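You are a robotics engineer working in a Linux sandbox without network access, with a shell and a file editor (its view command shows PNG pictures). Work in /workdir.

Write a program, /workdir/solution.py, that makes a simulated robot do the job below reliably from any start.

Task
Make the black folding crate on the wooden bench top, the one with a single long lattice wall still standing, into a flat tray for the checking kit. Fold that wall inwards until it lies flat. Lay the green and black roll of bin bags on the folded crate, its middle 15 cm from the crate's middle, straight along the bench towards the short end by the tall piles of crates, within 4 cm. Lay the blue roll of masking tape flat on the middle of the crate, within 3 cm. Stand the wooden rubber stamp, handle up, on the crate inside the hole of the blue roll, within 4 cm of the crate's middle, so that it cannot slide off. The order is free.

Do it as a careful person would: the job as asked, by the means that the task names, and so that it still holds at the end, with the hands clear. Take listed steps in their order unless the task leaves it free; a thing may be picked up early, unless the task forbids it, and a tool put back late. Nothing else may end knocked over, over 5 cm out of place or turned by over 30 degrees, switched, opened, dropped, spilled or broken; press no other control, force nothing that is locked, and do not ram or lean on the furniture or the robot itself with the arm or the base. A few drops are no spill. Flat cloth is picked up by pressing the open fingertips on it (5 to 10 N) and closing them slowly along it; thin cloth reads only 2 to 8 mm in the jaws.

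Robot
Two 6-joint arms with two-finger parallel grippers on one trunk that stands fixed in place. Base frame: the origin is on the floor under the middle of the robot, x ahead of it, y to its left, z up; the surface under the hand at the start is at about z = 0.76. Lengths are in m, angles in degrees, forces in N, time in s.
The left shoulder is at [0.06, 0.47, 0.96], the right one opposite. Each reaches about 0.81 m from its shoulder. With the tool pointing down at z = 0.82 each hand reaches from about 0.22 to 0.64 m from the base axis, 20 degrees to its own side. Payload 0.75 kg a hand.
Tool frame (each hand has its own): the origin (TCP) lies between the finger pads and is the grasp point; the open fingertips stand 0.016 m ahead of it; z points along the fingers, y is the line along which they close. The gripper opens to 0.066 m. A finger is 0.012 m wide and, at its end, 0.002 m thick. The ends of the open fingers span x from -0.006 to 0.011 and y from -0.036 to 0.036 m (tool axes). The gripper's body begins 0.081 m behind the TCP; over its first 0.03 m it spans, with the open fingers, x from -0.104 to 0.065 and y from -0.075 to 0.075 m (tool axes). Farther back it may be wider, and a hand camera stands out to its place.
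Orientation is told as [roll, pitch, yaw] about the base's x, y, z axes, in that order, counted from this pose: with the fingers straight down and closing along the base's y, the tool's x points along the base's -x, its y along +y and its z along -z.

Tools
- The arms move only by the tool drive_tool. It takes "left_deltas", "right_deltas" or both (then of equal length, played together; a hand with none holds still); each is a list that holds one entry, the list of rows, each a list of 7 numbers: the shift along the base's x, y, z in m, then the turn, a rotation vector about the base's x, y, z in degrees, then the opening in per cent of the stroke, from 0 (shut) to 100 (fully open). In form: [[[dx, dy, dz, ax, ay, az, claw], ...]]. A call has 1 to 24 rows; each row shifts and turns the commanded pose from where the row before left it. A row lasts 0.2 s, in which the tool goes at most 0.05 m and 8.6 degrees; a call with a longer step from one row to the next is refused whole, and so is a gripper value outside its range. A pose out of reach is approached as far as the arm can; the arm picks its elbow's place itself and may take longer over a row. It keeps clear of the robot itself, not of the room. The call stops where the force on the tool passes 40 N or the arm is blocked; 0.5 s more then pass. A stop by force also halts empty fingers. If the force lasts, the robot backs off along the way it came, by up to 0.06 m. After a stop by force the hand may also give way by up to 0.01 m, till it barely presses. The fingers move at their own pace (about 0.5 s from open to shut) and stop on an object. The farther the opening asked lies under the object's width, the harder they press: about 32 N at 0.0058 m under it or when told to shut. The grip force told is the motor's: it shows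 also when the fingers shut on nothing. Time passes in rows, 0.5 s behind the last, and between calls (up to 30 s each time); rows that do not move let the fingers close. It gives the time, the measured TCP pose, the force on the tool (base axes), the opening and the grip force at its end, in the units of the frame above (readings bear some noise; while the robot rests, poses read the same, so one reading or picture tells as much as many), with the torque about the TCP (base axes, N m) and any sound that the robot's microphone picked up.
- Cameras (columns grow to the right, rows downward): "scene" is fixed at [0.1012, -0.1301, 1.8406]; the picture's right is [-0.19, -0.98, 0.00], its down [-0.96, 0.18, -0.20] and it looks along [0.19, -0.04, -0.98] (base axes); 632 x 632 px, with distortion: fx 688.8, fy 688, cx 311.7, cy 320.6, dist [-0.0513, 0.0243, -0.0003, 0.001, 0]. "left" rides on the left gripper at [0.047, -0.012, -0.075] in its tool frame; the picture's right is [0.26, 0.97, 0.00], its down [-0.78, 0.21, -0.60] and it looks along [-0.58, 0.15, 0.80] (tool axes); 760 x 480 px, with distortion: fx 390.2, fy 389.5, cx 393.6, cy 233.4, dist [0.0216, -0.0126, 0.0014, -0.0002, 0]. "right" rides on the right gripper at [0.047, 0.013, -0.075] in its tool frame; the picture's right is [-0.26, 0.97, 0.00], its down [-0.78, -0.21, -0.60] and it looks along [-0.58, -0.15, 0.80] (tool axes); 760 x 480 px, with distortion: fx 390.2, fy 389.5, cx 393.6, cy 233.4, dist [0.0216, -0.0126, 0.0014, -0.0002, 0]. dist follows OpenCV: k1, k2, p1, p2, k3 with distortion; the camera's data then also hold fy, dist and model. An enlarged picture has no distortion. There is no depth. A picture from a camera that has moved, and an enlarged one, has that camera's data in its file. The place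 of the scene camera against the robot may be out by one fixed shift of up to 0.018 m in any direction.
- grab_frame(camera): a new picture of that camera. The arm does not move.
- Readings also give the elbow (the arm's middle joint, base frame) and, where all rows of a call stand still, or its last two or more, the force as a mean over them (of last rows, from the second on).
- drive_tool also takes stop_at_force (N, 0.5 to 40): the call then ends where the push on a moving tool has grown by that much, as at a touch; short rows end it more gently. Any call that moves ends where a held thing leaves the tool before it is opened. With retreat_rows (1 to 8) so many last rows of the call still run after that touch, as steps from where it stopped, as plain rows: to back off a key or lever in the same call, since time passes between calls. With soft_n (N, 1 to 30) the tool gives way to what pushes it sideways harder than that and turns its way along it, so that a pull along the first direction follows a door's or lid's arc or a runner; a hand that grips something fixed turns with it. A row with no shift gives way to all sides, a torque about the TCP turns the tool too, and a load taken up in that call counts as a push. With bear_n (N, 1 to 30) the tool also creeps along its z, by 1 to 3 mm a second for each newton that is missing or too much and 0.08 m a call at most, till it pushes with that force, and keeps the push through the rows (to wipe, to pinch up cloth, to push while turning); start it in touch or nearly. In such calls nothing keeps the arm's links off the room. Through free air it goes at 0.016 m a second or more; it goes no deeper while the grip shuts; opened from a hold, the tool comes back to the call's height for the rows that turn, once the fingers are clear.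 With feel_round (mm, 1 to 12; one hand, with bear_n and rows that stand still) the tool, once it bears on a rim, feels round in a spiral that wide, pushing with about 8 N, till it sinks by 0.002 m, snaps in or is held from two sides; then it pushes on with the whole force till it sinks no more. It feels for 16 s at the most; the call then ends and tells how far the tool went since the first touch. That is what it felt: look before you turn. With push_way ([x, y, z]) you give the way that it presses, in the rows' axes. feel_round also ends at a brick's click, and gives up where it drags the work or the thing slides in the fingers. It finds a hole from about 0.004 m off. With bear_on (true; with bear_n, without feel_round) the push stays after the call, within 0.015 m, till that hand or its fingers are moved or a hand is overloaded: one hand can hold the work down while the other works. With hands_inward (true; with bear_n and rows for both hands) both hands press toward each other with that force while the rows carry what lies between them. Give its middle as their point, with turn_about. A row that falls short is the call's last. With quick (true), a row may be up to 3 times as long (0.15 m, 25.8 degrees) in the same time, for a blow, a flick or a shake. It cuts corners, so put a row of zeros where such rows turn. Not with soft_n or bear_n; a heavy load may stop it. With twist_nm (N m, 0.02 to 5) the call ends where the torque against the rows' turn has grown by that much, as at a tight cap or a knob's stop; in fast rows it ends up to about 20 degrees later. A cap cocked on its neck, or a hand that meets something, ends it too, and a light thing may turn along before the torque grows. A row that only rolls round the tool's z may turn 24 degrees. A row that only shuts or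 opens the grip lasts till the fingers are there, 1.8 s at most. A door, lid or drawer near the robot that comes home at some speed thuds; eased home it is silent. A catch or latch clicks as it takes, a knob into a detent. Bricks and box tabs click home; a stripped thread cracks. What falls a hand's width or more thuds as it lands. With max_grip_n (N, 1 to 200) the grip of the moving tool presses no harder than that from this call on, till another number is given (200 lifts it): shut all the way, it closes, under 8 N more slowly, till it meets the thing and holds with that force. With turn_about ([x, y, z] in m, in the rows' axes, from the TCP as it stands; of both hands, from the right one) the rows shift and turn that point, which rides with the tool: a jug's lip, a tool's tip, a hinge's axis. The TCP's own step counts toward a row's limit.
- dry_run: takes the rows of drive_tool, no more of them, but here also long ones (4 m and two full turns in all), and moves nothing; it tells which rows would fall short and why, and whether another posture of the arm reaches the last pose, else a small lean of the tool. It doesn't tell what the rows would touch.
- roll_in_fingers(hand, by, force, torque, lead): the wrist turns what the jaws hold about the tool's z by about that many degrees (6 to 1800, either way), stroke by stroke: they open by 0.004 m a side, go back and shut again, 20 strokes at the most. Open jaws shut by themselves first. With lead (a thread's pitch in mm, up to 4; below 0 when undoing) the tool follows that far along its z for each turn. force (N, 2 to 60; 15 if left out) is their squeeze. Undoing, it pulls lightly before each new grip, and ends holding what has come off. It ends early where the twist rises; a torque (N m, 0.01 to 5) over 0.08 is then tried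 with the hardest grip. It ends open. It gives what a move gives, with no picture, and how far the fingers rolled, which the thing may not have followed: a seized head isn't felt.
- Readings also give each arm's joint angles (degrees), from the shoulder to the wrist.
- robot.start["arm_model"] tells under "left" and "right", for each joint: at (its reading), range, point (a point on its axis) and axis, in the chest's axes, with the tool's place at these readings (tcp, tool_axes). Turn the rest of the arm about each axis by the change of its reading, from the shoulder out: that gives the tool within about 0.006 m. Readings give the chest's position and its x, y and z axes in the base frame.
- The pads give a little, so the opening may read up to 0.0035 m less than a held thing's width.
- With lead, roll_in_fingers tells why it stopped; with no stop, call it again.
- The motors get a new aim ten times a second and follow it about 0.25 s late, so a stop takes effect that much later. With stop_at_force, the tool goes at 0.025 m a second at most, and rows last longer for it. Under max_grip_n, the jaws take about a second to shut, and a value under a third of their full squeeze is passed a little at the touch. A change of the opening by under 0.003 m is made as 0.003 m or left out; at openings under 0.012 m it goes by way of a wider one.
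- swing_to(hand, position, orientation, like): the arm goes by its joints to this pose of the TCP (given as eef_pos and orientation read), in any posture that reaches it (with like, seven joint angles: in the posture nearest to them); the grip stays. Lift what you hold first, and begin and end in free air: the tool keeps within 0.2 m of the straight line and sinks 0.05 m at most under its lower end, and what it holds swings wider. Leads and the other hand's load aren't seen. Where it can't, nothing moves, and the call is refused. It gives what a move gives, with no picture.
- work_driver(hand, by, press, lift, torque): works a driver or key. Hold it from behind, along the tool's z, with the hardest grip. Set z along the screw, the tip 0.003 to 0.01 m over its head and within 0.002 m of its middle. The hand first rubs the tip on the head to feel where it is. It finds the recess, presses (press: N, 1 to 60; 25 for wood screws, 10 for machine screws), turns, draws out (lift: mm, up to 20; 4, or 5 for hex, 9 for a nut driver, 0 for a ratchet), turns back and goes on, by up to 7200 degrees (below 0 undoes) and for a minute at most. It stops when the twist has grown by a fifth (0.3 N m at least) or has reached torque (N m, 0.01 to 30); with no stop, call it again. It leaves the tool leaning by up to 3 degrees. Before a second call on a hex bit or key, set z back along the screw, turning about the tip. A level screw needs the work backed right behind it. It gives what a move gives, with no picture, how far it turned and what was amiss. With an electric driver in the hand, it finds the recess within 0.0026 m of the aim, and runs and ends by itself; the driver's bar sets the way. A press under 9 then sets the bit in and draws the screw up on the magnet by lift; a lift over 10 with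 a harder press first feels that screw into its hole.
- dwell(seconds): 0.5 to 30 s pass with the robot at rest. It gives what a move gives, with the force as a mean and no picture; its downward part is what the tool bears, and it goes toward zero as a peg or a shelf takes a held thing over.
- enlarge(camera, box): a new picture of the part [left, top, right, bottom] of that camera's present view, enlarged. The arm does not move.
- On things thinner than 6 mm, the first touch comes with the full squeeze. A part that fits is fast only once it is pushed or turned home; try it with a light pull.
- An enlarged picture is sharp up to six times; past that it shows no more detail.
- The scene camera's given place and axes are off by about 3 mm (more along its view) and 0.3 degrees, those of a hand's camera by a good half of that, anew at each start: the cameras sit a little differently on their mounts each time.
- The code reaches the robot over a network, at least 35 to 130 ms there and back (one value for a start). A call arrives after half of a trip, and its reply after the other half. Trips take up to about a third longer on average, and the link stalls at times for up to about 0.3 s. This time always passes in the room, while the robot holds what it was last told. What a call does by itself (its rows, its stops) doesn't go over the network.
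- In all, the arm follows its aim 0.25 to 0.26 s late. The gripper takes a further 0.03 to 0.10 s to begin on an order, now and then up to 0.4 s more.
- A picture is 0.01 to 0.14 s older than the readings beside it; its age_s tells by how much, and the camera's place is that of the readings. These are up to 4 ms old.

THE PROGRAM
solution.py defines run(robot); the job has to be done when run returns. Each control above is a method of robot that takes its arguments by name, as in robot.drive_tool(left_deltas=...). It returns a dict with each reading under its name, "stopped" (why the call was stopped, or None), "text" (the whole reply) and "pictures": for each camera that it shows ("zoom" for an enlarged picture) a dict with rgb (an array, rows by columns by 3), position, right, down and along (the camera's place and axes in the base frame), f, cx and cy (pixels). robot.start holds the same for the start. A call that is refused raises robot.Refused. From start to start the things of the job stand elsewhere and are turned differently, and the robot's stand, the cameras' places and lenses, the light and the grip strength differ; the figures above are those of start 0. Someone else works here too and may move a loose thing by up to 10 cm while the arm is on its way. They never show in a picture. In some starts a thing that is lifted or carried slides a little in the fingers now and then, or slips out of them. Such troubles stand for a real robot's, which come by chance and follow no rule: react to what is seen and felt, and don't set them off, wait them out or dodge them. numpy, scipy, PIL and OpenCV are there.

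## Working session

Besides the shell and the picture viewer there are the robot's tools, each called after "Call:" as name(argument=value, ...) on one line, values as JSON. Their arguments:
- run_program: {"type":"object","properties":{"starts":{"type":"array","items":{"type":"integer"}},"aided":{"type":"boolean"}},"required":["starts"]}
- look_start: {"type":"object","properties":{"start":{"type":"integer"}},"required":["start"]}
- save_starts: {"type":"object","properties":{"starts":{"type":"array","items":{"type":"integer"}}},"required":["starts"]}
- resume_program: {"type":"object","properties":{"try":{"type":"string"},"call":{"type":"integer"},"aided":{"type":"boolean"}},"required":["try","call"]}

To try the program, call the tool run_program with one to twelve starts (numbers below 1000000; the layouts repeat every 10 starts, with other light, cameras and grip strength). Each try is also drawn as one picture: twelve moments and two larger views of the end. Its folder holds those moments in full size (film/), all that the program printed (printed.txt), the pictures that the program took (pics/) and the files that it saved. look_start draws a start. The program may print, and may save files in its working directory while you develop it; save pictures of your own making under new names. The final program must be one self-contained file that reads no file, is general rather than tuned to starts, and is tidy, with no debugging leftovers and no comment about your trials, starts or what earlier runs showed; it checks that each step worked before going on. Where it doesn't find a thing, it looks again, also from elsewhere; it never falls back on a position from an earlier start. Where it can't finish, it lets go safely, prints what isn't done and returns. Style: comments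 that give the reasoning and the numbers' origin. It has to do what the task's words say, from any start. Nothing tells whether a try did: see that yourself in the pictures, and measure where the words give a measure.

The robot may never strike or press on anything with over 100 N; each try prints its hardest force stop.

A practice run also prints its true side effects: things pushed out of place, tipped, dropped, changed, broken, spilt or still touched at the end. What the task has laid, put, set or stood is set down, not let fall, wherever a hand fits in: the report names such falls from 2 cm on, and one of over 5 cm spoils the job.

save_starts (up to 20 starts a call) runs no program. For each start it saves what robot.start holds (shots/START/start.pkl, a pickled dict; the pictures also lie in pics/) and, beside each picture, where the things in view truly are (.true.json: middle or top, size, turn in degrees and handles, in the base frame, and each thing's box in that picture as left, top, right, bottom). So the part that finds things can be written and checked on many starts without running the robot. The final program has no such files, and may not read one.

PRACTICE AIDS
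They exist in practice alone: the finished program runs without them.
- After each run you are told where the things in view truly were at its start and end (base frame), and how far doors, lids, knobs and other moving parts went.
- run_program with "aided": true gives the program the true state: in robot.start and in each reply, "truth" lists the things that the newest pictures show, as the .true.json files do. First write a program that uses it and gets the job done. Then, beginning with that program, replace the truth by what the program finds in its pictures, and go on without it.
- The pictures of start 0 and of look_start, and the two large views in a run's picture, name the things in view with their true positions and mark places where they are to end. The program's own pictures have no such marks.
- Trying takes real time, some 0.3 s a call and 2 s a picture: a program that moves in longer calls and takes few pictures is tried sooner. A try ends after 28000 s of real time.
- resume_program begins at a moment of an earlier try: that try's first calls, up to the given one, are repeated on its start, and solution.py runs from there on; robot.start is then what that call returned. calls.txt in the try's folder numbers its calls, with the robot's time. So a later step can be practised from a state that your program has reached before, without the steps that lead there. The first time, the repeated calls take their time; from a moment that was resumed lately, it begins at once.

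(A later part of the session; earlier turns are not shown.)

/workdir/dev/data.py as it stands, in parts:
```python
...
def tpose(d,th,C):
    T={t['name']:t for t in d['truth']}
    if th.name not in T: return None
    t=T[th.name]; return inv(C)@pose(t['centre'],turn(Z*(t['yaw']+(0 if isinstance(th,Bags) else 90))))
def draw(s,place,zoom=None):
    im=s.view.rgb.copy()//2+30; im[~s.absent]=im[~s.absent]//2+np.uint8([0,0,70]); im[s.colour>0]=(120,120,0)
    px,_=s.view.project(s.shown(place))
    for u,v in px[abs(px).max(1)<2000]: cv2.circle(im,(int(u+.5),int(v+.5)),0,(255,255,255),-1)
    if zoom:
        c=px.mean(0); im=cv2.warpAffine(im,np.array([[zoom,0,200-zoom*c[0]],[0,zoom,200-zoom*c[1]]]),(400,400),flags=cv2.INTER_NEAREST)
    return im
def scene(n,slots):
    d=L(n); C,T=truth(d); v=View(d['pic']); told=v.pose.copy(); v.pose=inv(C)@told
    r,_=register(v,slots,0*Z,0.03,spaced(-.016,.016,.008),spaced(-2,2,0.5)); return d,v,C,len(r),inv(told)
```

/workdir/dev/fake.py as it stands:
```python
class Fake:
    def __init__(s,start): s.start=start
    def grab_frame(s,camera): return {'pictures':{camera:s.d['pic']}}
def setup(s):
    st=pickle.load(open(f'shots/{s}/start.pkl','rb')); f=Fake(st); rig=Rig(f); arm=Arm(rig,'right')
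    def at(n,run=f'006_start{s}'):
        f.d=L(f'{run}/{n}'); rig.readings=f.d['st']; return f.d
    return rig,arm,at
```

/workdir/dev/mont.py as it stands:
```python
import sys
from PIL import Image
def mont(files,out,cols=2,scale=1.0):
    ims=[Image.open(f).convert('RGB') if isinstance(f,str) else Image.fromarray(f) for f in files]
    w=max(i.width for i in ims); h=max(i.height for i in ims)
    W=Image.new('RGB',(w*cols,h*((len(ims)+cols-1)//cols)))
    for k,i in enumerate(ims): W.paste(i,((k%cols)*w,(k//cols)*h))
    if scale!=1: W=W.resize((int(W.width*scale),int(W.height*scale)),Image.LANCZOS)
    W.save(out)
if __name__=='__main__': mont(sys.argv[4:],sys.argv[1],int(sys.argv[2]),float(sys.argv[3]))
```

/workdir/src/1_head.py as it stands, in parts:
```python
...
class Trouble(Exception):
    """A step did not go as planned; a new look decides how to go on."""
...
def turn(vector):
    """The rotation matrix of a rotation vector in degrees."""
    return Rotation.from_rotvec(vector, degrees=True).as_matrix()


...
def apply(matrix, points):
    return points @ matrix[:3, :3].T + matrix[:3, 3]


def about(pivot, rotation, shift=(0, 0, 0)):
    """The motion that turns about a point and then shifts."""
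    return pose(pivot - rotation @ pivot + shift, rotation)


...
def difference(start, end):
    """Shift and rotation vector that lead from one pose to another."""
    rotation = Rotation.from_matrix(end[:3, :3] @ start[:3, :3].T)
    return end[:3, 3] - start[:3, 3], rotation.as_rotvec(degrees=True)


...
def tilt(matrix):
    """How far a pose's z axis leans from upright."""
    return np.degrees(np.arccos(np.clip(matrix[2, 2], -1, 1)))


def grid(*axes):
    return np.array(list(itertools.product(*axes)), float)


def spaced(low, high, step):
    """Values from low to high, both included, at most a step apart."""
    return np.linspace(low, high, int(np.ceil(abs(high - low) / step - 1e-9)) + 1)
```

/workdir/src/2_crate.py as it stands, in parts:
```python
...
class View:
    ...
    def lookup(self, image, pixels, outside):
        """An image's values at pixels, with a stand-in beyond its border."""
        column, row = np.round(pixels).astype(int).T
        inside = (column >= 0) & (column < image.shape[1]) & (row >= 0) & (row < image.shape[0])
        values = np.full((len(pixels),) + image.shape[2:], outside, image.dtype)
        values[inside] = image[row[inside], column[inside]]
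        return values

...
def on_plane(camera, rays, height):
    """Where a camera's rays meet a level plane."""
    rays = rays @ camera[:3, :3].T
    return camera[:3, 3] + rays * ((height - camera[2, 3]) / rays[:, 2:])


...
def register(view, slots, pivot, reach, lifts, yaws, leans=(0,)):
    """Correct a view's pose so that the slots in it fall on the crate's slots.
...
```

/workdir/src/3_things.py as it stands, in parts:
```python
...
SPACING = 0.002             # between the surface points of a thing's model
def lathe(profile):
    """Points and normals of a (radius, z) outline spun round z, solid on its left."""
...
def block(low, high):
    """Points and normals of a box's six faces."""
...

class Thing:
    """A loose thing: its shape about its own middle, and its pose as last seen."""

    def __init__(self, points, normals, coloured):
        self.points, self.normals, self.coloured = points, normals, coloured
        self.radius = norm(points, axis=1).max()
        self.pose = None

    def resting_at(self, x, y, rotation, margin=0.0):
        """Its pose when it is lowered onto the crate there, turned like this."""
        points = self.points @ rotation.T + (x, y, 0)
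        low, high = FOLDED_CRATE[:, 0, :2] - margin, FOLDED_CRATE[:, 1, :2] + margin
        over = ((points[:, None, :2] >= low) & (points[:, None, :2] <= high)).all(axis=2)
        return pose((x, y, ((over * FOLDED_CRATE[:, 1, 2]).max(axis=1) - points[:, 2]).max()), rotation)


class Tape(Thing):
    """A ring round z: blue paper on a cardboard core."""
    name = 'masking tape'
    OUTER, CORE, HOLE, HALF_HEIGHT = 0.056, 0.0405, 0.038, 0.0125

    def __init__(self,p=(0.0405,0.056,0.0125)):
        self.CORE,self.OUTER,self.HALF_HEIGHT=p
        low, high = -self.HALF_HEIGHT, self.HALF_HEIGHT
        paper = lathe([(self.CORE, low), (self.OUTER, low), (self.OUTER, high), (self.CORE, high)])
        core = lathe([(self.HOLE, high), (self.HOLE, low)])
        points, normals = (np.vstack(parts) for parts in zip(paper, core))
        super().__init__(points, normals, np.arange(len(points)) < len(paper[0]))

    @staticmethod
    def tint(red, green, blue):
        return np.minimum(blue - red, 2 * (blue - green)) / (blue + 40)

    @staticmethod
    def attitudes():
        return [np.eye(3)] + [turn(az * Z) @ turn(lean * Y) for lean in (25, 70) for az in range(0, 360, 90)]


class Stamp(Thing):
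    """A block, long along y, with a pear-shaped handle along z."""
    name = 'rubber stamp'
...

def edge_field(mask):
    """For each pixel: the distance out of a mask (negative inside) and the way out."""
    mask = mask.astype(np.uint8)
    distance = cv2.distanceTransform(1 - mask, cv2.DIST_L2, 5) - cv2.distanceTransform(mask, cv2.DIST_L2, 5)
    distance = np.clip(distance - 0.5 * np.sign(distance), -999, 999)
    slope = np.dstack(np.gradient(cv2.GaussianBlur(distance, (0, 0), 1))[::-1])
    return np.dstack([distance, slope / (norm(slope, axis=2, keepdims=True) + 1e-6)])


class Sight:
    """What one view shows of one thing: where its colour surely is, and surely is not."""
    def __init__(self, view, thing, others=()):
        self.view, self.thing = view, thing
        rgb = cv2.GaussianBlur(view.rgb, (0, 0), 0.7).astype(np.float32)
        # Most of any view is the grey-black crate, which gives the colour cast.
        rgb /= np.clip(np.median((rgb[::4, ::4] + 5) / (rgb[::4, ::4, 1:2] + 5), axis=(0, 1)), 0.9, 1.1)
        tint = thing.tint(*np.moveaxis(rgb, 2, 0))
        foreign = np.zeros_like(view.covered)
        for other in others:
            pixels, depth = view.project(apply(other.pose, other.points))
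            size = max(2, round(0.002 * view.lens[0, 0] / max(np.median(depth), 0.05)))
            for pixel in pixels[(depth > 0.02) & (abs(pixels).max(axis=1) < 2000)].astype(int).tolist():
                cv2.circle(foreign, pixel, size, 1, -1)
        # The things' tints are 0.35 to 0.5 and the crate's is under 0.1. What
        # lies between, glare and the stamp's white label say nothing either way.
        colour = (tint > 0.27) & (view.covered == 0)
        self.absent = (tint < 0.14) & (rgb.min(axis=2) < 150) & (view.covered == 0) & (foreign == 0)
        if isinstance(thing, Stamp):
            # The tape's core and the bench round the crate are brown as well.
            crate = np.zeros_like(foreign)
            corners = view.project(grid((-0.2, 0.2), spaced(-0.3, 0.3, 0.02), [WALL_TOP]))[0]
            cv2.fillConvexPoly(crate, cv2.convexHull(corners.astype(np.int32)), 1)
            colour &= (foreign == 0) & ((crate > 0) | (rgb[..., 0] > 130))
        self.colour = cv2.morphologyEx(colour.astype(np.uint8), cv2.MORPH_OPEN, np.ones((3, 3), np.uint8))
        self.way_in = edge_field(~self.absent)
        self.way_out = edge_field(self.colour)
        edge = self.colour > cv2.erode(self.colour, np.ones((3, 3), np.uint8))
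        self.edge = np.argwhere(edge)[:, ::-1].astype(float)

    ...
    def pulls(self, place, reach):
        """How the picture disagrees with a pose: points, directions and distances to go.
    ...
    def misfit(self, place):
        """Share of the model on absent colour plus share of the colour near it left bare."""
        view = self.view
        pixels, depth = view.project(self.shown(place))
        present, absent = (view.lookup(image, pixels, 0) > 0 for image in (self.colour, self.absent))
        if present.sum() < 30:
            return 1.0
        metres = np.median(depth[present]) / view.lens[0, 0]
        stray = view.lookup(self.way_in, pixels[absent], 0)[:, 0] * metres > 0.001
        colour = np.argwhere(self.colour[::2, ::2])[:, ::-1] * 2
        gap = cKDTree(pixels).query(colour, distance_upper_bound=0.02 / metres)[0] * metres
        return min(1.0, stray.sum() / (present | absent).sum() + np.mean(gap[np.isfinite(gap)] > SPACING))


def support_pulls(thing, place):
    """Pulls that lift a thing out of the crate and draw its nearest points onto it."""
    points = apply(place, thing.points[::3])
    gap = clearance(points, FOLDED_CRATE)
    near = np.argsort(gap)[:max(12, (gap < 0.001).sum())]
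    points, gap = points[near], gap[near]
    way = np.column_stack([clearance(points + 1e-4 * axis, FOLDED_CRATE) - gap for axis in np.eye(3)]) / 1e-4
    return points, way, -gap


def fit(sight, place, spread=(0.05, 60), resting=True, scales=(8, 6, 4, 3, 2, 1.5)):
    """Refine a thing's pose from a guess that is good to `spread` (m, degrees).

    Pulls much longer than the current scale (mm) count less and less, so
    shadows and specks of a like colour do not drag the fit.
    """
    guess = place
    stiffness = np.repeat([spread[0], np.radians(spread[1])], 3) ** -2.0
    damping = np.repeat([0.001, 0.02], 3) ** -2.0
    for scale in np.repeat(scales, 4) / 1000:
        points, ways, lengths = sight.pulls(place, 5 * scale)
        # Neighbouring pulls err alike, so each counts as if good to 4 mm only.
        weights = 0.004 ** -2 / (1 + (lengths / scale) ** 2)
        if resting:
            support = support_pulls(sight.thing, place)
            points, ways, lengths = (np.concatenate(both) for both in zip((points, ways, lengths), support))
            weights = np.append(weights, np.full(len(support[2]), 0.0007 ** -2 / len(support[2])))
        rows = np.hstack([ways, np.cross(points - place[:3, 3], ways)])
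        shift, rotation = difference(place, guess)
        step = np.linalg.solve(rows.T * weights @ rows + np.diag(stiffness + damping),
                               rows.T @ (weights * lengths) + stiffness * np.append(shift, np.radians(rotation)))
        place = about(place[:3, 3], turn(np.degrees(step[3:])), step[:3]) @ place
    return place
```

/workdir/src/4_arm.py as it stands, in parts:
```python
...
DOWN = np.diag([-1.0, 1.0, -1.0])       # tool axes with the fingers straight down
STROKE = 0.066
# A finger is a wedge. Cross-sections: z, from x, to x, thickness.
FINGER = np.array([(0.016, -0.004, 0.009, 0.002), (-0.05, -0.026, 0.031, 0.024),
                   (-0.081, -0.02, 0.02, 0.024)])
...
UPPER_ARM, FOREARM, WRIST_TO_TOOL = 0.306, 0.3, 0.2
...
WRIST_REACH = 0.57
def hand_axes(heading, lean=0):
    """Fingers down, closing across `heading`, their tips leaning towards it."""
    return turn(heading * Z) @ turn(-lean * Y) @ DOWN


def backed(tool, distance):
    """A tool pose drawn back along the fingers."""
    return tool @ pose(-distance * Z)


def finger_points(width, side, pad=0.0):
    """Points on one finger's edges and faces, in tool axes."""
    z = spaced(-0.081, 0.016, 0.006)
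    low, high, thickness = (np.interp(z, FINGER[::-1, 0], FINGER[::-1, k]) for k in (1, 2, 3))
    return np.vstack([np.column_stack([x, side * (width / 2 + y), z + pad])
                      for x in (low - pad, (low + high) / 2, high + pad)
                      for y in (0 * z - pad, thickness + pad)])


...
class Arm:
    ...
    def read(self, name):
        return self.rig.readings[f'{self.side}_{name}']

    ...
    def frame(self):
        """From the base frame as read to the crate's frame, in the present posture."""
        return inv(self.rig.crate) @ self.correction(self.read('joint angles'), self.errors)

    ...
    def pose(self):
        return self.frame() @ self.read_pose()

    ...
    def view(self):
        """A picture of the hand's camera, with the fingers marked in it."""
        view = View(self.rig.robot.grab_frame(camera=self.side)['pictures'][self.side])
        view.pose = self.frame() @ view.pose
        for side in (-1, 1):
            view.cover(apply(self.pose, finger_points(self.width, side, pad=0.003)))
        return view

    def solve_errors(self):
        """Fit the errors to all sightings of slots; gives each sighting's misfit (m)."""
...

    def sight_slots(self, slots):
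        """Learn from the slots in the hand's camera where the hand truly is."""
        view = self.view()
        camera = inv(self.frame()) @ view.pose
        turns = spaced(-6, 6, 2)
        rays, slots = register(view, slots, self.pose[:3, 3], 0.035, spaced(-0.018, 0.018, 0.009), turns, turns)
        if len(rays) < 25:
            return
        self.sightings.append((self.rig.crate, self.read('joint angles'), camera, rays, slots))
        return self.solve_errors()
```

View /workdir/pics/a.png

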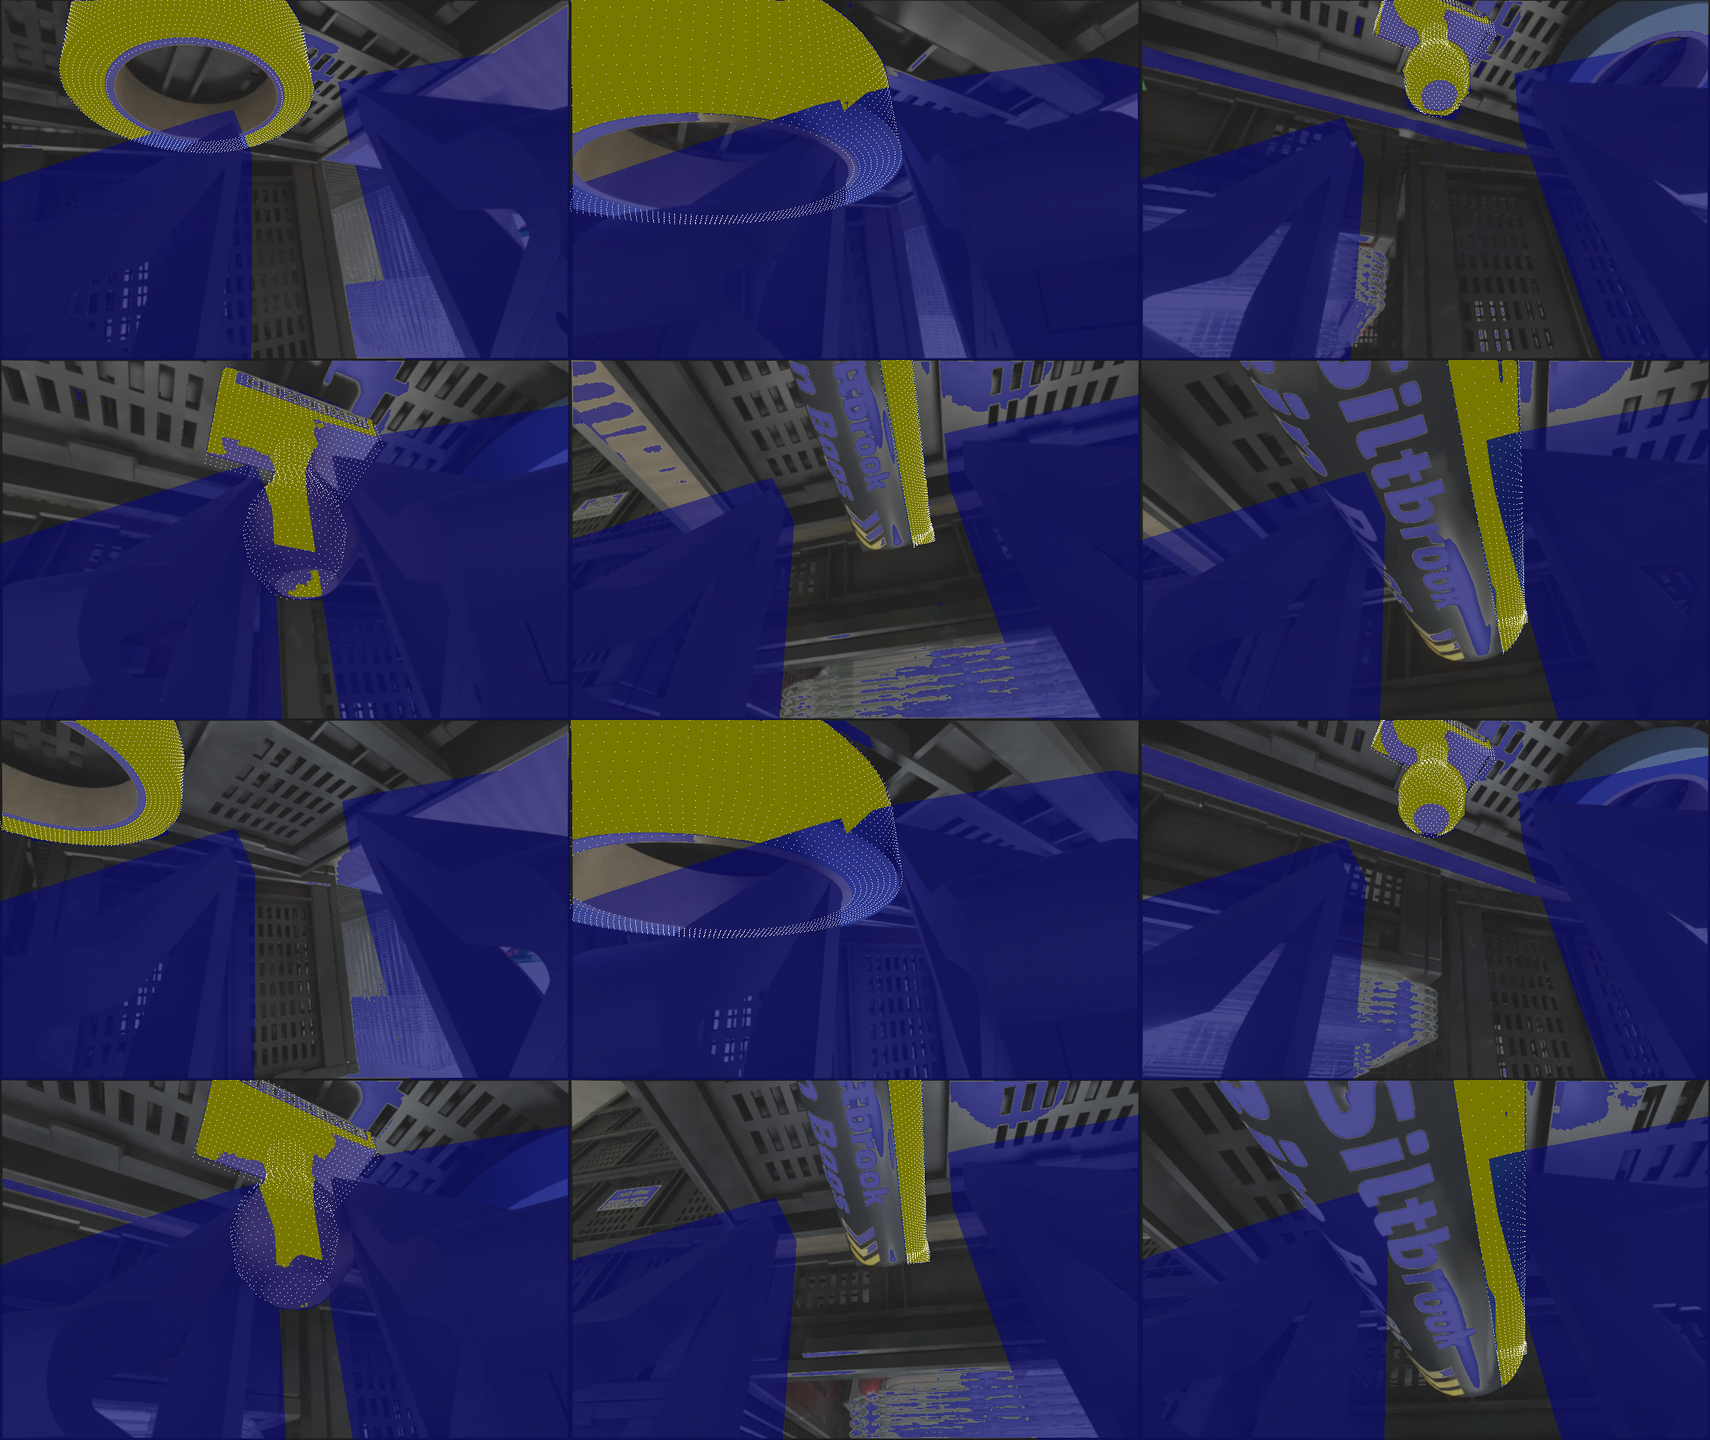

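```bash
cd /workdir; python3 - <<'E'
s=open('src/3_things.py').read()
s=s.replace('''        colour = (tint > 0.27) & (view.covered == 0)
''','''        # The fingers catch a faint glow of the thing between them.
        colour = (tint > 0.27) & ((view.covered == 0) | (rgb.max(axis=2) > 75))
''')
a=s.index("        metres = np.median(depth[present]) / view.lens[0, 0]\n"); b=s.index("def support_pulls")
s=s[:a]+'''        metres = depth / view.lens[0, 0]
        stray = (view.lookup(self.way_in, pixels, 0)[:, 0] * metres)[absent] > 0.001
        gap, nearest = cKDTree(pixels).query(np.argwhere(self.colour[::2, ::2])[:, ::-1] * 2)
        gap *= metres[nearest]
        return min(1.0, stray.sum() / (present | absent).sum() + np.mean(gap[gap < 0.02] > SPACING))


'''+s[b:]
open('src/3_things.py','w').write(s)
E
N=4 python3 dev/t4.py >/dev/null
cat > dev/t5.py <<'E'
exec(open('dev/data.py').read())
keep=pickle.load(open('/tmp/keep.pkl','rb'))
import inspect
key=sys.argv[1]; cls={'tape':Tape,'tamp':Stamp,'bags':Bags}[key]
p=np.array(cls.__init__.__defaults__[0]); data=[[n,si,P] for k,n,si,P in keep if k==key and n in('scene','hover','at','lift')]
def cost(p,sub=None):
    th=cls(tuple(p)); c=0
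    for n,si,P in data:
        if sub and (n=='scene')!=(sub=='scene'): continue
        si.thing=th; l=si.pulls(P,0.005)[2]; c+=np.log1p((l/0.0007)**2).sum()
    return c/len(data)
for it in range(5):
    th=cls(tuple(p))
    for d in data:
        d[1].thing=th; d[2]=fit(d[1],d[2],resting=False,spread=(0.0005,0.1) if d[0]=='scene' else (0.01,10),scales=(2,1.5))
    c=cost(p)
    for k in range(len(p)):
        for sg in (1,-1):
            for _ in range(4):
                q=p.copy(); q[k]+=sg*0.0005; c2=cost(q)
                if c2<c-0.05: p,c=q,c2
                else: break
    print(key,it,'%.1f %.1f'%(cost(p,'scene'),cost(p,'hand')),p*1000,flush=True)
E
(N=4 python3 dev/t5.py tape; N=4 python3 dev/t5.py bags) & N=4 python3 dev/t5.py tamp; wait
```

```text
tape 0 14.9 16.9 [40.5 56.  12.5]
tamp 0 0.9 66.3 [-21.    6.    7.5  11.5  15.5  16.5  13.5   8.  -35.   15.   31. ]
tape 1 11.7 16.2 [40.  56.  12.5]
tamp 1 2.4 48.1 [-21.5   6.    8.   11.5  15.5  16.5  14.    8.  -35.   14.5  31. ]
tape 2 10.5 15.9 [40.  56.  12.5]
tape 3 10.1 16.9 [40.  56.  12.5]
tamp 2 2.2 40.9 [-21.5   6.    8.   11.5  15.5  16.5  14.    7.5 -35.   14.5  31. ]
tape 4 9.9 16.3 [40.  56.  12.5]
tamp 3 2.2 39.3 [-22.    6.    8.   11.5  15.5  16.5  14.5   7.5 -35.   14.5  31. ]
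tamp 4 2.4 38.2 [-22.    6.    8.5  11.5  15.5  16.5  14.5   7.5 -35.   14.5  31.5]
bags 0 11.6 14.7 [67.  82.  25.  27.  10.5 26.5 94.5]
bags 1 8.5 13.8 [67.  80.  25.  27.  10.5 26.5 94.5]
bags 2 7.1 13.4 [67.  78.  25.  27.  10.5 26.5 94.5]
bags 3 6.3 13.1 [67.  78.  25.  27.  10.5 26.5 94.5]
bags 4 5.6 13.1 [67.  78.  25.  27.  10.5 26.5 94.5]
```

```bash
cd /workdir
grep -n -A9 "before masking" runs/006_start3/log.txt | sed 's/flap [0-9.-]*; //; s/crate \[[^]]*\] [^;]*;//' | cut -c1-330; grep -A7 "before roll" runs/006_start2/log.txt | sed 's/flap [0-9.-]*; //; s/crate \[[^]]*\] [^;]*;//; s/tape \[[^]]*\] [^;|]*//; s/stamp \[[^]]*\] [^;|]*//' | cut -c1-300;  grep -A6 "before roll" runs/006_start7/log.txt | sed 's/flap [0-9.-]*; //; s/crate \[[^]]*\] [^;]*;//; s/tape \[[^]]*\] [^;|]*//; s/stamp \[[^]]*\] [^;|]*//' | cut -c1-300; python3 - <<'E'
import pickle
print(pickle.load(open('/workdir/runs/006_start3/tape_lift.pkl','rb'))['st']['text'])
E
```

```text
24:before masking tape 68.9 bags [0.56, -0.333, 0.829] 0/2;  tape [0.545, -0.002, 0.814] -90/0; stamp [0.441, -0.151, 0.807] -90/0 | [0.43, -0.1632, 0.9003] [-0.1, -12.4, 34.5] F [1.6, -0.5, -8.3] 0.0559 0.0  
25-hover 72.9 bags [0.56, -0.333, 0.829] 0/2;  tape [0.545, -0.002, 0.814] -90/0; stamp [0.441, -0.151, 0.807] -90/0 | [0.4857, 0.0052, 0.882] [-0.1, -33.4, 45.1] F [-6.0, -7.5, 3.0] 0.0429 0.0  
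26-at 75.6 bags [0.56, -0.333, 0.829] 0/2;  tape [0.545, -0.002, 0.814] -90/0; stamp [0.441, -0.151, 0.807] -90/0 | [0.5122, 0.0311, 0.8223] [-0.1, -33.1, 45.1] F [-17.0, -19.6, 3.4] 0.0429 0.2  
27-grip 76.8 bags [0.56, -0.333, 0.829] 0/2;  tape [0.54, 0.001, 0.815] -92/0; stamp [0.441, -0.151, 0.807] -90/0 | [0.5131, 0.0314, 0.8227] [0.1, -33.1, 45.0] F [-17.0, -18.7, 3.5] 0.0167 32.1  
28-lift 80.0 bags [0.56, -0.333, 0.829] 0/2;  tape [0.54, 0.0, 0.822] -92/1; stamp [0.441, -0.151, 0.807] -90/0 | [0.5135, 0.0306, 0.8294] [0.0, -32.4, 44.8] F [21.3, 24.5, -6.4] 0.0167 32.4  
29-over 88.2 bags [0.56, -0.333, 0.829] 0/2;  tape [0.509, -0.042, 0.814] -88/0; stamp [0.441, -0.151, 0.807] -90/0 | [0.4084, -0.1183, 0.89] [0.3, -33.9, 44.5] F [5.6, 7.2, 1.0] 0.0 24.0  
30-near 90.7 bags [0.56, -0.333, 0.829] 0/2;  tape [0.509, -0.042, 0.814] -88/0; stamp [0.441, -0.151, 0.807] -90/0 | [0.4094, -0.1187, 0.8378] [0.2, -34.5, 44.9] F [2.4, 1.4, 6.1] 0.0 24.5  
31-touch 93.2 bags [0.56, -0.333, 0.829] 0/2;  tape [0.509, -0.042, 0.814] -88/0; stamp [0.441, -0.151, 0.807] -90/0 | [0.4089, -0.1196, 0.8216] [-0.2, -32.8, 45.0] F [-10.4, -11.2, 8.3] 0.0 24.0  
32-open 95.8 bags [0.56, -0.333, 0.829] 0/2;  tape [0.509, -0.042, 0.814] -88/0; stamp [0.441, -0.151, 0.807] -90/0 | [0.4097, -0.1186, 0.8221] [-0.2, -33.1, 45.1] F [-2.4, -1.2, -1.3] 0.0281 0.0  
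33-clear 98.5 bags [0.56, -0.333, 0.829] 0/2;  tape [0.509, -0.042, 0.814] -88/0; stamp [0.441, -0.151, 0.807] -90/0 | [0.3862, -0.14, 0.8926] [-0.1, -30.9, 44.8] F [0.4, -0.2, -8.8] 0.0281 0.1  
before roll of bin bags 89.8 bags [0.509, -0.363, 0.829] 0/2;  ; | [0.3383, -0.1681, 0.8936] [-0.1, -30.8, 45.2] F [0.0, -2.3, -10.7] 0.0274 0.0  
hover 94.2 bags [0.509, -0.363, 0.829] 0/2;  ; | [0.497, -0.3636, 0.9006] [0.1, -9.9, -0.1] F [3.8, 2.4, 7.0] 0.066 0.1  
at 96.7 bags [0.509, -0.363, 0.829] 0/2;  ; | [0.5089, -0.3636, 0.8296] [-0.2, -9.9, -0.2] F [4.5, 2.1, 4.5] 0.066 0.0  
grip 98.3 bags [0.509, -0.367, 0.829] -3/5;  ; | [0.5084, -0.3642, 0.8279] [-0.3, -10.0, 0.0] F [6.0, 1.7, 5.1] 0.048 29.7  
lift 101.4 bags [0.51, -0.368, 0.844] -3/6;  ; | [0.5084, -0.3652, 0.8423] [0.2, -9.7, 0.0] F [-0.2, 0.6, -11.2] 0.0478 28.7  
over 105.7 bags [0.437, -0.336, 0.834] -10/16;  ; | [0.4087, -0.3329, 0.868] [1.4, -14.0, -0.7] F [9.0, -3.0, 34.1] 0.0 23.7  
near 106.8 bags [0.437, -0.334, 0.833] -10/13;  ; | [0.4085, -0.3312, 0.8679] [1.6, -14.5, -0.8] F [-2.3, 0.1, 2.9] 0.0 23.2 stopped in row 3 (right hand): the force on the tool passed its limit at 52 N (the readings are from after the stop); the commanded pose is now the measured one 
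touch 111.7 bags [0.438, -0.336, 0.832] -16/9;  ; | [0.4108, -0.3294, 0.8692] [2.2, -15.7, -0.7] F [0.5, -0.9, 1.6] 0.0 22.8 stopped in row 10 (right hand): the force on the tool passed its limit at 48 N (the readings are from after the stop); the commanded pose is now the measured one 
before roll of bin bags 99.6 bags [0.546, -0.307, 0.829] 0/2;  ; | [0.3719, -0.1192, 0.8919] [-0.4, -30.3, 45.3] F [-0.3, 0.0, -10.6] 0.0278 0.0  
hover 104.4 bags [0.546, -0.307, 0.829] 0/2;  ; | [0.5345, -0.3082, 0.8954] [0.0, -9.6, -0.2] F [6.8, 2.2, 4.2] 0.0659 0.1  
at 107.0 bags [0.546, -0.307, 0.829] 0/2;  ; | [0.5441, -0.3071, 0.8303] [0.0, -10.0, 0.2] F [-4.0, -0.6, 4.3] 0.0659 0.0  
grip 108.3 bags [0.546, -0.31, 0.829] 0/2;  ; | [0.5439, -0.3076, 0.829] [-0.1, -9.7, 0.2] F [-17.0, -5.1, 2.5] 0.0478 26.9  
lift 112.1 bags [0.546, -0.31, 0.829] -2/2;  ; | [0.5448, -0.3075, 0.8461] [-0.1, -9.9, -0.1] F [1.3, 0.9, -9.3] 0.0497 26.9  
over 115.6 bags [0.428, -0.28, 0.835] -2/3;  ; | [0.4252, -0.2765, 0.8527] [0.3, -11.2, -0.2] F [9.0, 4.2, -1.1] 0.0497 26.8  
near 117.0 bags [0.429, -0.278, 0.829] -2/2;  ; | [0.4265, -0.2744, 0.8456] [1.0, -11.4, -0.3] F [0.5, 2.4, 12.2] 0.0497 26.9  
time_s: 80.0
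left_eef_pos: [0.3298, 0.4203, 1.0878]
left_orientation: [-0.9, 0.2, 0.1]
left_wrist_force: [2.1, -0.8, 0.5]
left_ft_torque: [0.01, -0.02, 0.0]
left_gripper_width: 0.0661
left_gripper_force: 0.0
left_joint angles: [9.8, -15.8, 0.0, 101.5, 0.9, 94.4, 9.9]
left_elbow: [0.0361, 0.4741, 1.2649]
right_eef_pos: [0.5135, 0.0306, 0.8294]
right_orientation: [0.0, -32.4, 44.8]
right_wrist_force: [21.3, 24.5, -6.4]
right_ft_torque: [-0.32, 0.26, 0.02]
right_gripper_width: 0.0167
right_gripper_force: 32.4
right_joint angles: [48.4, 55.3, 0.0, 50.9, -2.9, 41.5, 5.1]
right_elbow: [0.2462, -0.2599, 1.0824]
right joints allow a turn about the tool's z of: [170.0, -180.0]
chest position: [-0.0, -0.0, 0.96]
chest axes: [[1.0, 0.0, 0.0], [0.0, 1.0, 0.0], [0.0, 0.0, 1.0]]
```

```bash
cd /workdir; python3 - <<'E'
s=open('src/3_things.py').read()
a=s.index('class Thing:'); b=s.index('def edge_field')
s=s[:a]+'''class Thing:
    """A loose thing: its shape about its own middle, and its pose as last seen.

    Each kind tells its `tint` (how strongly a pixel has its colour), the
    `headings` in which it looks different when upright, the `falls` that it
    may have taken, and its `grips`: tool poses in its own frame, with a cost.
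    """

    def __init__(self, points, normals, coloured):
        self.points, self.normals, self.coloured = points, normals, coloured
        self.tree = cKDTree(points)
        self.pose = None

    def resting_at(self, x, y, rotation):
        """Its pose when it is lowered onto the crate there, turned like this."""
        points = self.points @ rotation.T + (x, y, 0)
        low, high = FOLDED_CRATE[:, 0], FOLDED_CRATE[:, 1]
        over = ((points[:, None, :2] >= low[:, :2]) & (points[:, None, :2] <= high[:, :2])).all(axis=2)
        return pose((x, y, ((over * high[:, 2]).max(axis=1) - points[:, 2]).max()), rotation)

    def clearance(self, points, place):
        """The points' distances from it in this pose, negative inside, 0.05 at most."""
        points = apply(inv(place), points)
        distance, nearest = self.tree.query(points, distance_upper_bound=0.05)
        nearest = nearest.clip(max=len(self.points) - 1)
        depth = np.einsum('ij,ij->i', self.points[nearest] - points, self.normals[nearest])
        return np.where(depth > 0.8 * distance, -distance, distance.clip(max=0.05))


class Tape(Thing):
    """A ring round z: blue paper on a cardboard core."""
    name = 'masking tape'
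    OUTER, CORE, HOLE, HALF_HEIGHT = 0.056, 0.0405, 0.038, 0.0125
    width = OUTER - HOLE
    headings = [0]
    falls = [turn(heading * Z) @ turn(lean * Y) for lean in (25, 70) for heading in range(0, 360, 90)]

    def __init__(self):
        low, high = -self.HALF_HEIGHT, self.HALF_HEIGHT
        paper = lathe([(self.CORE, low), (self.OUTER, low), (self.OUTER, high), (self.CORE, high)])
        core = lathe([(self.HOLE, high), (self.HOLE, low)])
        points, normals = (np.vstack(parts) for parts in zip(paper, core))
        super().__init__(points, normals, np.arange(len(points)) < len(paper[0]))

    @staticmethod
    def tint(red, green, blue):
        return np.minimum(blue - red, 2 * (blue - green)) / (blue + 40)

    def grips(self):
        """It is wider than the jaws: take its wall, the fingertips 5 mm short of its underside."""
        for heading, lean, side in grid(range(0, 360, 15), range(-45, 46, 9), (-1, 1)):
            axes = hand_axes(heading, lean)
            tip = side * (self.OUTER + self.HOLE) / 2 * axes[:, 1] + 0.005 * np.sin(np.radians(lean)) * turn(heading * Z)[:, 0]
            tip[2] = 0.005 - self.HALF_HEIGHT + 0.007 * abs(axes[2, 0])
            yield backed(pose(tip, axes), TIP), 0


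class Stamp(Thing):
    """A block, long along y, with a pear-shaped handle along z."""
    name = 'rubber stamp'
    KNOB = 0.019 * Z        # the handle's widest part
    width = 0.032
    headings = range(0, 180, 45)
    falls = [turn(heading * Z) @ turn(fall) for fall in (45 * Y, 90 * Y, 90 * X) for heading in range(0, 360, 45)]

    def __init__(self):
        base = block((-0.0155, -0.031, -0.039), (0.0155, 0.031, -0.022))
        handle = lathe([(0.006, -0.022), (0.008, -0.004), (0.0115, 0.006), (0.0155, 0.014),
                        (0.016, 0.022), (0.0142, 0.032), (0.0075, 0.039), (0, 0.039)])
        points, normals = (np.vstack(parts) for parts in zip(base, handle))
        super().__init__(points, normals, points[:, 2] > -0.035)    # the rubber is dark

    @staticmethod
    def tint(red, green, blue):
        return np.min([red - blue, 3 * (red - green), 3 * (green - blue)], axis=0) / (red + 30)

    def grips(self):
        """By the knob. A fallen stamp needs a leaning hand, and just the fingertips."""
        for heading, lean, short in grid(range(0, 360, 15), range(-60, 61, 12), (0, 0.008)):
            yield backed(pose(self.KNOB, hand_axes(heading, lean)), short), short / 0.004


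class Bags(Thing):
    """A roll along x with flat ends, green but for a black printed panel on top."""
    name = 'roll of bin bags'
    width = 0.05
    headings = range(0, 360, 45)
    falls = [turn(heading * Z) @ turn(roll * X) for roll in (60, -60, 180) for heading in range(0, 360, 45)]

    def __init__(self):
        x, angle = grid(spaced(-0.095, 0.095, SPACING), np.linspace(0, 2 * np.pi, 80, endpoint=False)).T
        wide = np.interp(abs(x), (0.067, 0.08), (0.025, 0.0265))
        high = np.interp(abs(x), (0.067, 0.08), (0.0265, 0.001))
        points = np.column_stack([x, wide * np.cos(angle), high * np.sin(angle)])
        normals = np.column_stack([0 * x, high * np.cos(angle), wide * np.sin(angle)])
        super().__init__(points, normals / norm(normals, axis=1, keepdims=True),
                         (points[:, 2] < 0) | (points[:, 1] > 0.0105))

    @staticmethod
    def tint(red, green, blue):
        return (green - np.maximum(red, blue)) / (green + 30)

    def grips(self):
        """Across its middle, where it balances, or a little beside that."""
        for roll, heading, lean, x in grid(range(0, 360, 15), (0, 180), range(-40, 41, 10), (0, -0.02, 0.02)):
            yield pose(x * X, turn(roll * X) @ hand_axes(heading, lean)), abs(x) / 0.01


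'''+s[b:]
a=s.index('def fit(')
s=s[:a]+'''def fit(sight, place, spread, axes=np.eye(3), resting=True, scales=(8, 6, 4, 3, 2, 1.5)):
    """Refine a thing's pose from a guess that is good to `spread`.

    That is three shifts (m) and three turns (degrees) in `axes`. Pulls much
    longer than the current scale (mm) count less and less, so shadows and
    specks of a like colour do not drag the fit.
    """
    guess = place
    both = np.kron(np.eye(2), axes)
    stiffness = both * np.append(spread[:3], np.radians(spread[3:])) ** -2.0 @ both.T
    damping = np.diag(np.repeat([0.001, 0.02], 3) ** -2.0)
    for scale in np.repeat(scales, 4) / 1000:
        points, ways, lengths = sight.pulls(place, 5 * scale)
        # Neighbouring pulls err alike, so each counts as if good to 4 mm only.
        weights = 0.004 ** -2 / (1 + (lengths / scale) ** 2)
        if resting:
            support = support_pulls(sight.thing, place)
            points, ways, lengths = (np.concatenate(pair) for pair in zip((points, ways, lengths), support))
            weights = np.append(weights, np.full(len(support[2]), 0.0007 ** -2 / len(support[2])))
        rows = np.hstack([ways, np.cross(points - place[:3, 3], ways)])
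        shift, rotation = difference(place, guess)
        step = np.linalg.solve(rows.T * weights @ rows + stiffness + damping,
                               rows.T @ (weights * lengths) + stiffness @ np.append(shift, np.radians(rotation)))
        place = about(place[:3, 3], turn(np.degrees(step[3:])), step[:3]) @ place
    return place


def locate(sight):
    """Search a view for a thing anywhere on or beside the crate: its misfit and pose."""
    thing, view = sight.thing, sight.view
    count, patches = cv2.connectedComponents(cv2.dilate(sight.colour, np.ones((9, 9), np.uint8)))
    spots = []
    for patch in range(1, count):
        pixels = np.argwhere((patches == patch) & (sight.colour > 0))[:, ::-1]
        spot = on_plane(view.pose, view.rays([pixels.mean(axis=0)]), WALL_TOP + 0.02)[0]
        area = len(pixels) * (norm(spot - view.pose[:3, 3]) / view.lens[0, 0]) ** 2
        if abs(spot[0]) < 0.25 and abs(spot[1]) < 0.38 and area > 0.012 ** 2:
            spots.append((area, *spot[:2]))

    def best_of(guesses, lean):
        spread = (0.05, 0.05, 0.05, lean, lean, 60)
        rough = sorted((fit(sight, guess, spread, scales=(10, 5)) for guess in guesses), key=sight.misfit)
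        return min(((sight.misfit(place), place) for place in (fit(sight, guess, spread) for guess in rough[:3])),
                   key=lambda result: result[0], default=(1.0, None))

    def guesses(rotations):
        for (_, *spot), rotation in itertools.product(sorted(spots)[-2:], rotations):
            upper = (thing.normals @ rotation[2] > 0) & thing.coloured
            yield thing.resting_at(*(spot - rotation[:2] @ thing.points[upper].mean(axis=0)), rotation)

    # One view tells little of a small tilt. So a thing counts as upright
    # unless a tilted or fallen pose explains the picture clearly better.
    misfit, place = best_of(guesses([turn(heading * Z) for heading in thing.headings]), 0.01)
    if misfit > 0.04 and spots:
        fallen = best_of([place, *guesses(thing.falls)], 60)
        if fallen[0] < 0.7 * misfit - 0.02:
            return fallen
    return misfit, place


'''
open('src/3_things.py','w').write(s)

s=open('src/4_arm.py').read()
s=s.replace('''STROKE = 0.066
''','''STROKE = 0.066
TIP = 0.016                 # from the grasp point to the fingertips
''').replace("FINGER = np.array([(0.016,","FINGER = np.array([(TIP,").replace("spaced(-0.081, 0.016, 0.006)","spaced(-0.081, TIP, 0.006)")
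a=s.index('    def sight_slots')
s=s[:a]+'''    def sight_slots(self, slots):
        """Learn from the slots in the hand's camera where the hand truly is."""
        view = self.view()
        camera = inv(self.frame()) @ view.pose
        turns = spaced(-6, 6, 2)
        rays, slots = register(view, slots, self.pose[:3, 3], 0.035, spaced(-0.018, 0.018, 0.009), turns, turns)
        if len(rays) >= 30:
            self.sightings.append((self.rig.crate, self.read('joint angles'), camera, rays, slots))
            # A sighting that locked on one slot off cannot agree with the others.
            while self.sightings and (misfits := self.solve_errors()).max() > 0.002:
                del self.sightings[misfits.argmax()]

    def stretch(self, tools):
        """From the shoulder to the wrist for these tool poses, in the base frame."""
        tools = self.rig.crate @ tools
        return tools[..., :3, 3] - self.errors[6:] - WRIST_TO_TOOL * tools[..., :3, 2] - self.shoulder

    def effort(self, tools, reach=WRIST_REACH):
        """A cost for holding each of these tool poses; infinite where the arm cannot."""
        wrist, axes = self.stretch(tools), (self.rig.crate @ tools)[..., :3, :3]
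        length = norm(wrist, axis=-1)
        outwards = wrist * (1, 1, 0) / norm(wrist[..., :2], axis=-1, keepdims=True)
        # With the elbow up, the forearm slopes down from the line to the wrist.
        slope = np.arcsin(wrist[..., 2] / length) - np.arccos(np.clip(
            (length ** 2 + FOREARM ** 2 - UPPER_ARM ** 2) / (2 * length * FOREARM), -1, 1))
        forearm = outwards * np.cos(slope)[..., None] + Z * np.sin(slope)[..., None]
        bend = np.degrees(np.arccos(np.clip((forearm * axes[..., 2]).sum(axis=-1), -1, 1)))
        lean = np.degrees(np.arccos(np.clip(-axes[..., 2, 2], -1, 1)))
        twist = np.degrees(np.arctan2((axes[..., 1] * outwards).sum(axis=-1),
                                      (axes[..., 1] * np.cross(Z, outwards)).sum(axis=-1)))
        # The wrist bends to 126 degrees, loses a freedom when straight, and rolls to 175.
        able = ((length < reach) & (norm(wrist[..., :2], axis=-1) > 0.15)
                & (bend > 22) & (bend < 118) & (abs(twist) < 125) & (lean < 62))
        return np.where(able, (np.maximum(length - 0.5, 0) / 0.03) ** 2 + (lean / 35) ** 2 + (twist / 70) ** 2, np.inf)

    def drive(self, steps, **options):
        """Play steps (shift and turn, in the crate's axes). Gives why it stopped early, if it did."""
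        to_base = self.frame()[:3, :3].T
        if 'turn_about' in options:
            options['turn_about'] = (to_base @ (options['turn_about'] - self.pose[:3, 3])).tolist()
        rows = [[*map(float, to_base @ shift), *map(float, to_base @ rotation), 100 * self.opening / STROKE]
                for shift, rotation in steps]
        for first in range(0, len(rows), 24):
            self.rig.readings = self.rig.robot.drive_tool(**{f'{self.side}_deltas': [rows[first:first + 24]]}, **options)
            if self.rig.readings['stopped']:
                break
        return self.rig.readings['stopped']

    def step_to(self, target, pace, **options):
        """One straight move at `pace` m a row, with 250 degrees counting as a metre."""
        shift, rotation = difference(self.pose, target)
        count = int(max(norm(shift), norm(rotation) / 250) / pace) + 1
        return self.drive([(shift / count, rotation / count)] * count, **options)

    def move(self, target, pace=0.03, within=0.002, **options):
        """Go to a pose. The soft joints stop short of it, so what is left is asked for again."""
        stops = 0
        for tries in range(7):
            shift, rotation = difference(self.pose, target)
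            miss = max(norm(shift), norm(rotation) / 500)
            if miss < within or tries == 6:
                break
            stopped = self.step_to(target, pace, **options)
            # Friction that changes sides can pass for a touch, but only once.
            stops += bool(stopped)
            if stopped and (stops > 1 or 'stop_at_force' not in options or self.lost_grip()):
                raise Trouble(f'The {self.side} hand {stopped}')
        if miss > within + 0.006:
            raise Trouble(f'The {self.side} hand stays {miss:.3f} m from its aim')

    def set_opening(self, opening):
        self.opening = float(opening)
        self.drive([(0 * Z, 0 * Z)])

    def lost_grip(self):
        """Whether the jaws are shut on nothing; the thinnest thing gripped is 16 mm."""
        return self.opening == 0 and self.width < 0.008


'''
open('src/4_arm.py','w').write(s)
E
cat > dev/t2.py <<'E'
exec(open('dev/data.py').read())
things=[Tape(),Stamp(),Bags()]; ims=[]
for s,n in [(s,n) for s in range(2,10) for n in ('up0','end0')]+[(1,'end0')]:
    run=f'006_start{s}' if s>1 else '005_start1'
    d,v,C,k,_=scene(f'{run}/{n}',FAR_SLOTS if n=='up0' else np.r_[FAR_SLOTS,NEAR_SLOTS]); out=[]; done=[]; t0=time.time()
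    for th in (things[0],things[2],things[1]):
        si=Sight(v,th,done); m,P=locate(si); th.pose=P; done.append(th); P0=tpose(d,th,C); a,b=difference(P0,P)
        out.append('%s %d %d/%d %.2f'%(a*1000,0 if isinstance(th,Tape) else (b[2]+90)%180-90,tilt(P),[t['tilt'] for t in d['truth'] if t['name']==th.name][0],m))
        if n=='end0' and s in (1,2,6,8): ims.append(draw(si,P,2))
    print(s,n,k,' | '.join(out),'%.1f'%(time.time()-t0))
mont(ims,'pics/a.png',6,0.75)
E
N=4 python3 dev/t2.py
```

```text
2 up0 92 [-0.7 -1.3  0.6] 0 0/0 0.00 | [-3.3 -0.7 -1.1] 0 0/2 0.00 | [-1.  -1.5  0. ] 0 0/0 0.00 1.8
2 end0 209 [-0.9 -0.3  0.7] 0 0/0 0.00 | [-0.8  0.  -0.5] 0 52/53 0.00 | [-0.1 -0.5  0. ] 0 0/0 0.00 4.0
3 up0 90 [-1.2 -0.   0.6] 0 0/0 0.00 | [-0.9  0.2 -1.1] 0 0/2 0.00 | [-0.5 -0.2 -0. ] 0 0/0 0.00 1.9
3 end0 214 [-0.9  0.2  0.6] 0 0/0 0.00 | [-0.6  0.4 -1.1] 0 0/2 0.00 | [-0.6  0.2  0. ] 0 0/0 0.00 1.8
4 up0 89 [-0.8  0.3 -0.4] 0 0/0 0.00 | [-0.4  0.4 -1.1] 0 0/2 0.00 | [-0.4  0.1  0. ] 0 0/0 0.00 1.8
4 end0 224 [-0.2 -0.2 -0.3] 0 0/0 0.00 | [ 0.6  0.3 -1.1] 0 0/2 0.00 | [-0.6 -0.2  0. ] 0 0/0 0.00 2.1
5 up0 88 [-1.4 -0.2  0.6] 0 0/0 0.00 | [-0.2  0.2 -1. ] 0 0/2 0.00 | [-0.9 -0.4 -0. ] 0 0/0 0.00 2.0
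5 end0 221 [-0.6 -0.3  0.8] 0 0/0 0.00 | [ 0.5  0.1 -1.1] 0 0/2 0.00 | [-1.1  0.7  0. ] 0 0/0 0.00 2.2
6 up0 88 [ 2.9 -0.9  0.5] 0 0/0 0.00 | [-2.7 -1.2 -1.1] 0 0/2 0.00 | [ 1.3 -0.8 -0. ] 0 0/0 0.01 2.0
6 end0 224 [-0.2  0.9  0.6] 0 0/0 0.00 | [-2.8  0.9 -1.1] 0 0/2 0.00 | [ 1.   1.2 -0. ] 0 0/0 0.00 2.1
7 up0 87 [-0.6  0.2  0.7] 0 0/0 0.00 | [-0.3  0.8 -1.1] 0 0/2 0.00 | [-0.3  0.4  0. ] 0 0/0 0.00 2.5
7 end0 221 [-0.2  0.1  0.7] 0 0/0 0.00 | [ 1.2  0.9 -1.1] 0 0/2 0.00 | [-1.  -0.1  0. ] 1 0/0 0.00 2.2
8 up0 84 [-0.2 -0.4  0.5] 0 0/0 0.00 | [-1.3  0.1 -1.1] 0 0/2 0.00 | [ 1.5 -0.1 -0. ] 0 0/0 0.01 2.3
8 end0 221 [-1.  -0.9  0.6] 0 0/0 0.00 | [-1.6 -0.5 -1.1] 0 0/2 0.00 | [ 0.2 -0.9 -0. ] 0 0/0 0.01 2.1
9 up0 87 [-1.2  0.3  0.6] 0 0/0 0.00 | [-0.9 -0.  -1.1] 0 0/2 0.01 | [-0.7  0.2 -0. ] 0 0/0 0.04 2.4
9 end0 223 [-1.5  0.2  0.7] 0 0/0 0.00 | [-0.3  0.9 -1.1] 0 0/2 0.00 | [-1.2  0.7  0. ] 0 0/0 0.02 2.2
1 end0 222 [ -1.9  -2.9 -16.2] 0 0/19 0.02 | [ 2.3  1.4 -1.1] 0 0/2 0.01 | [19.6  6.3 -3. ] 2 0/66 0.29 3.3
```

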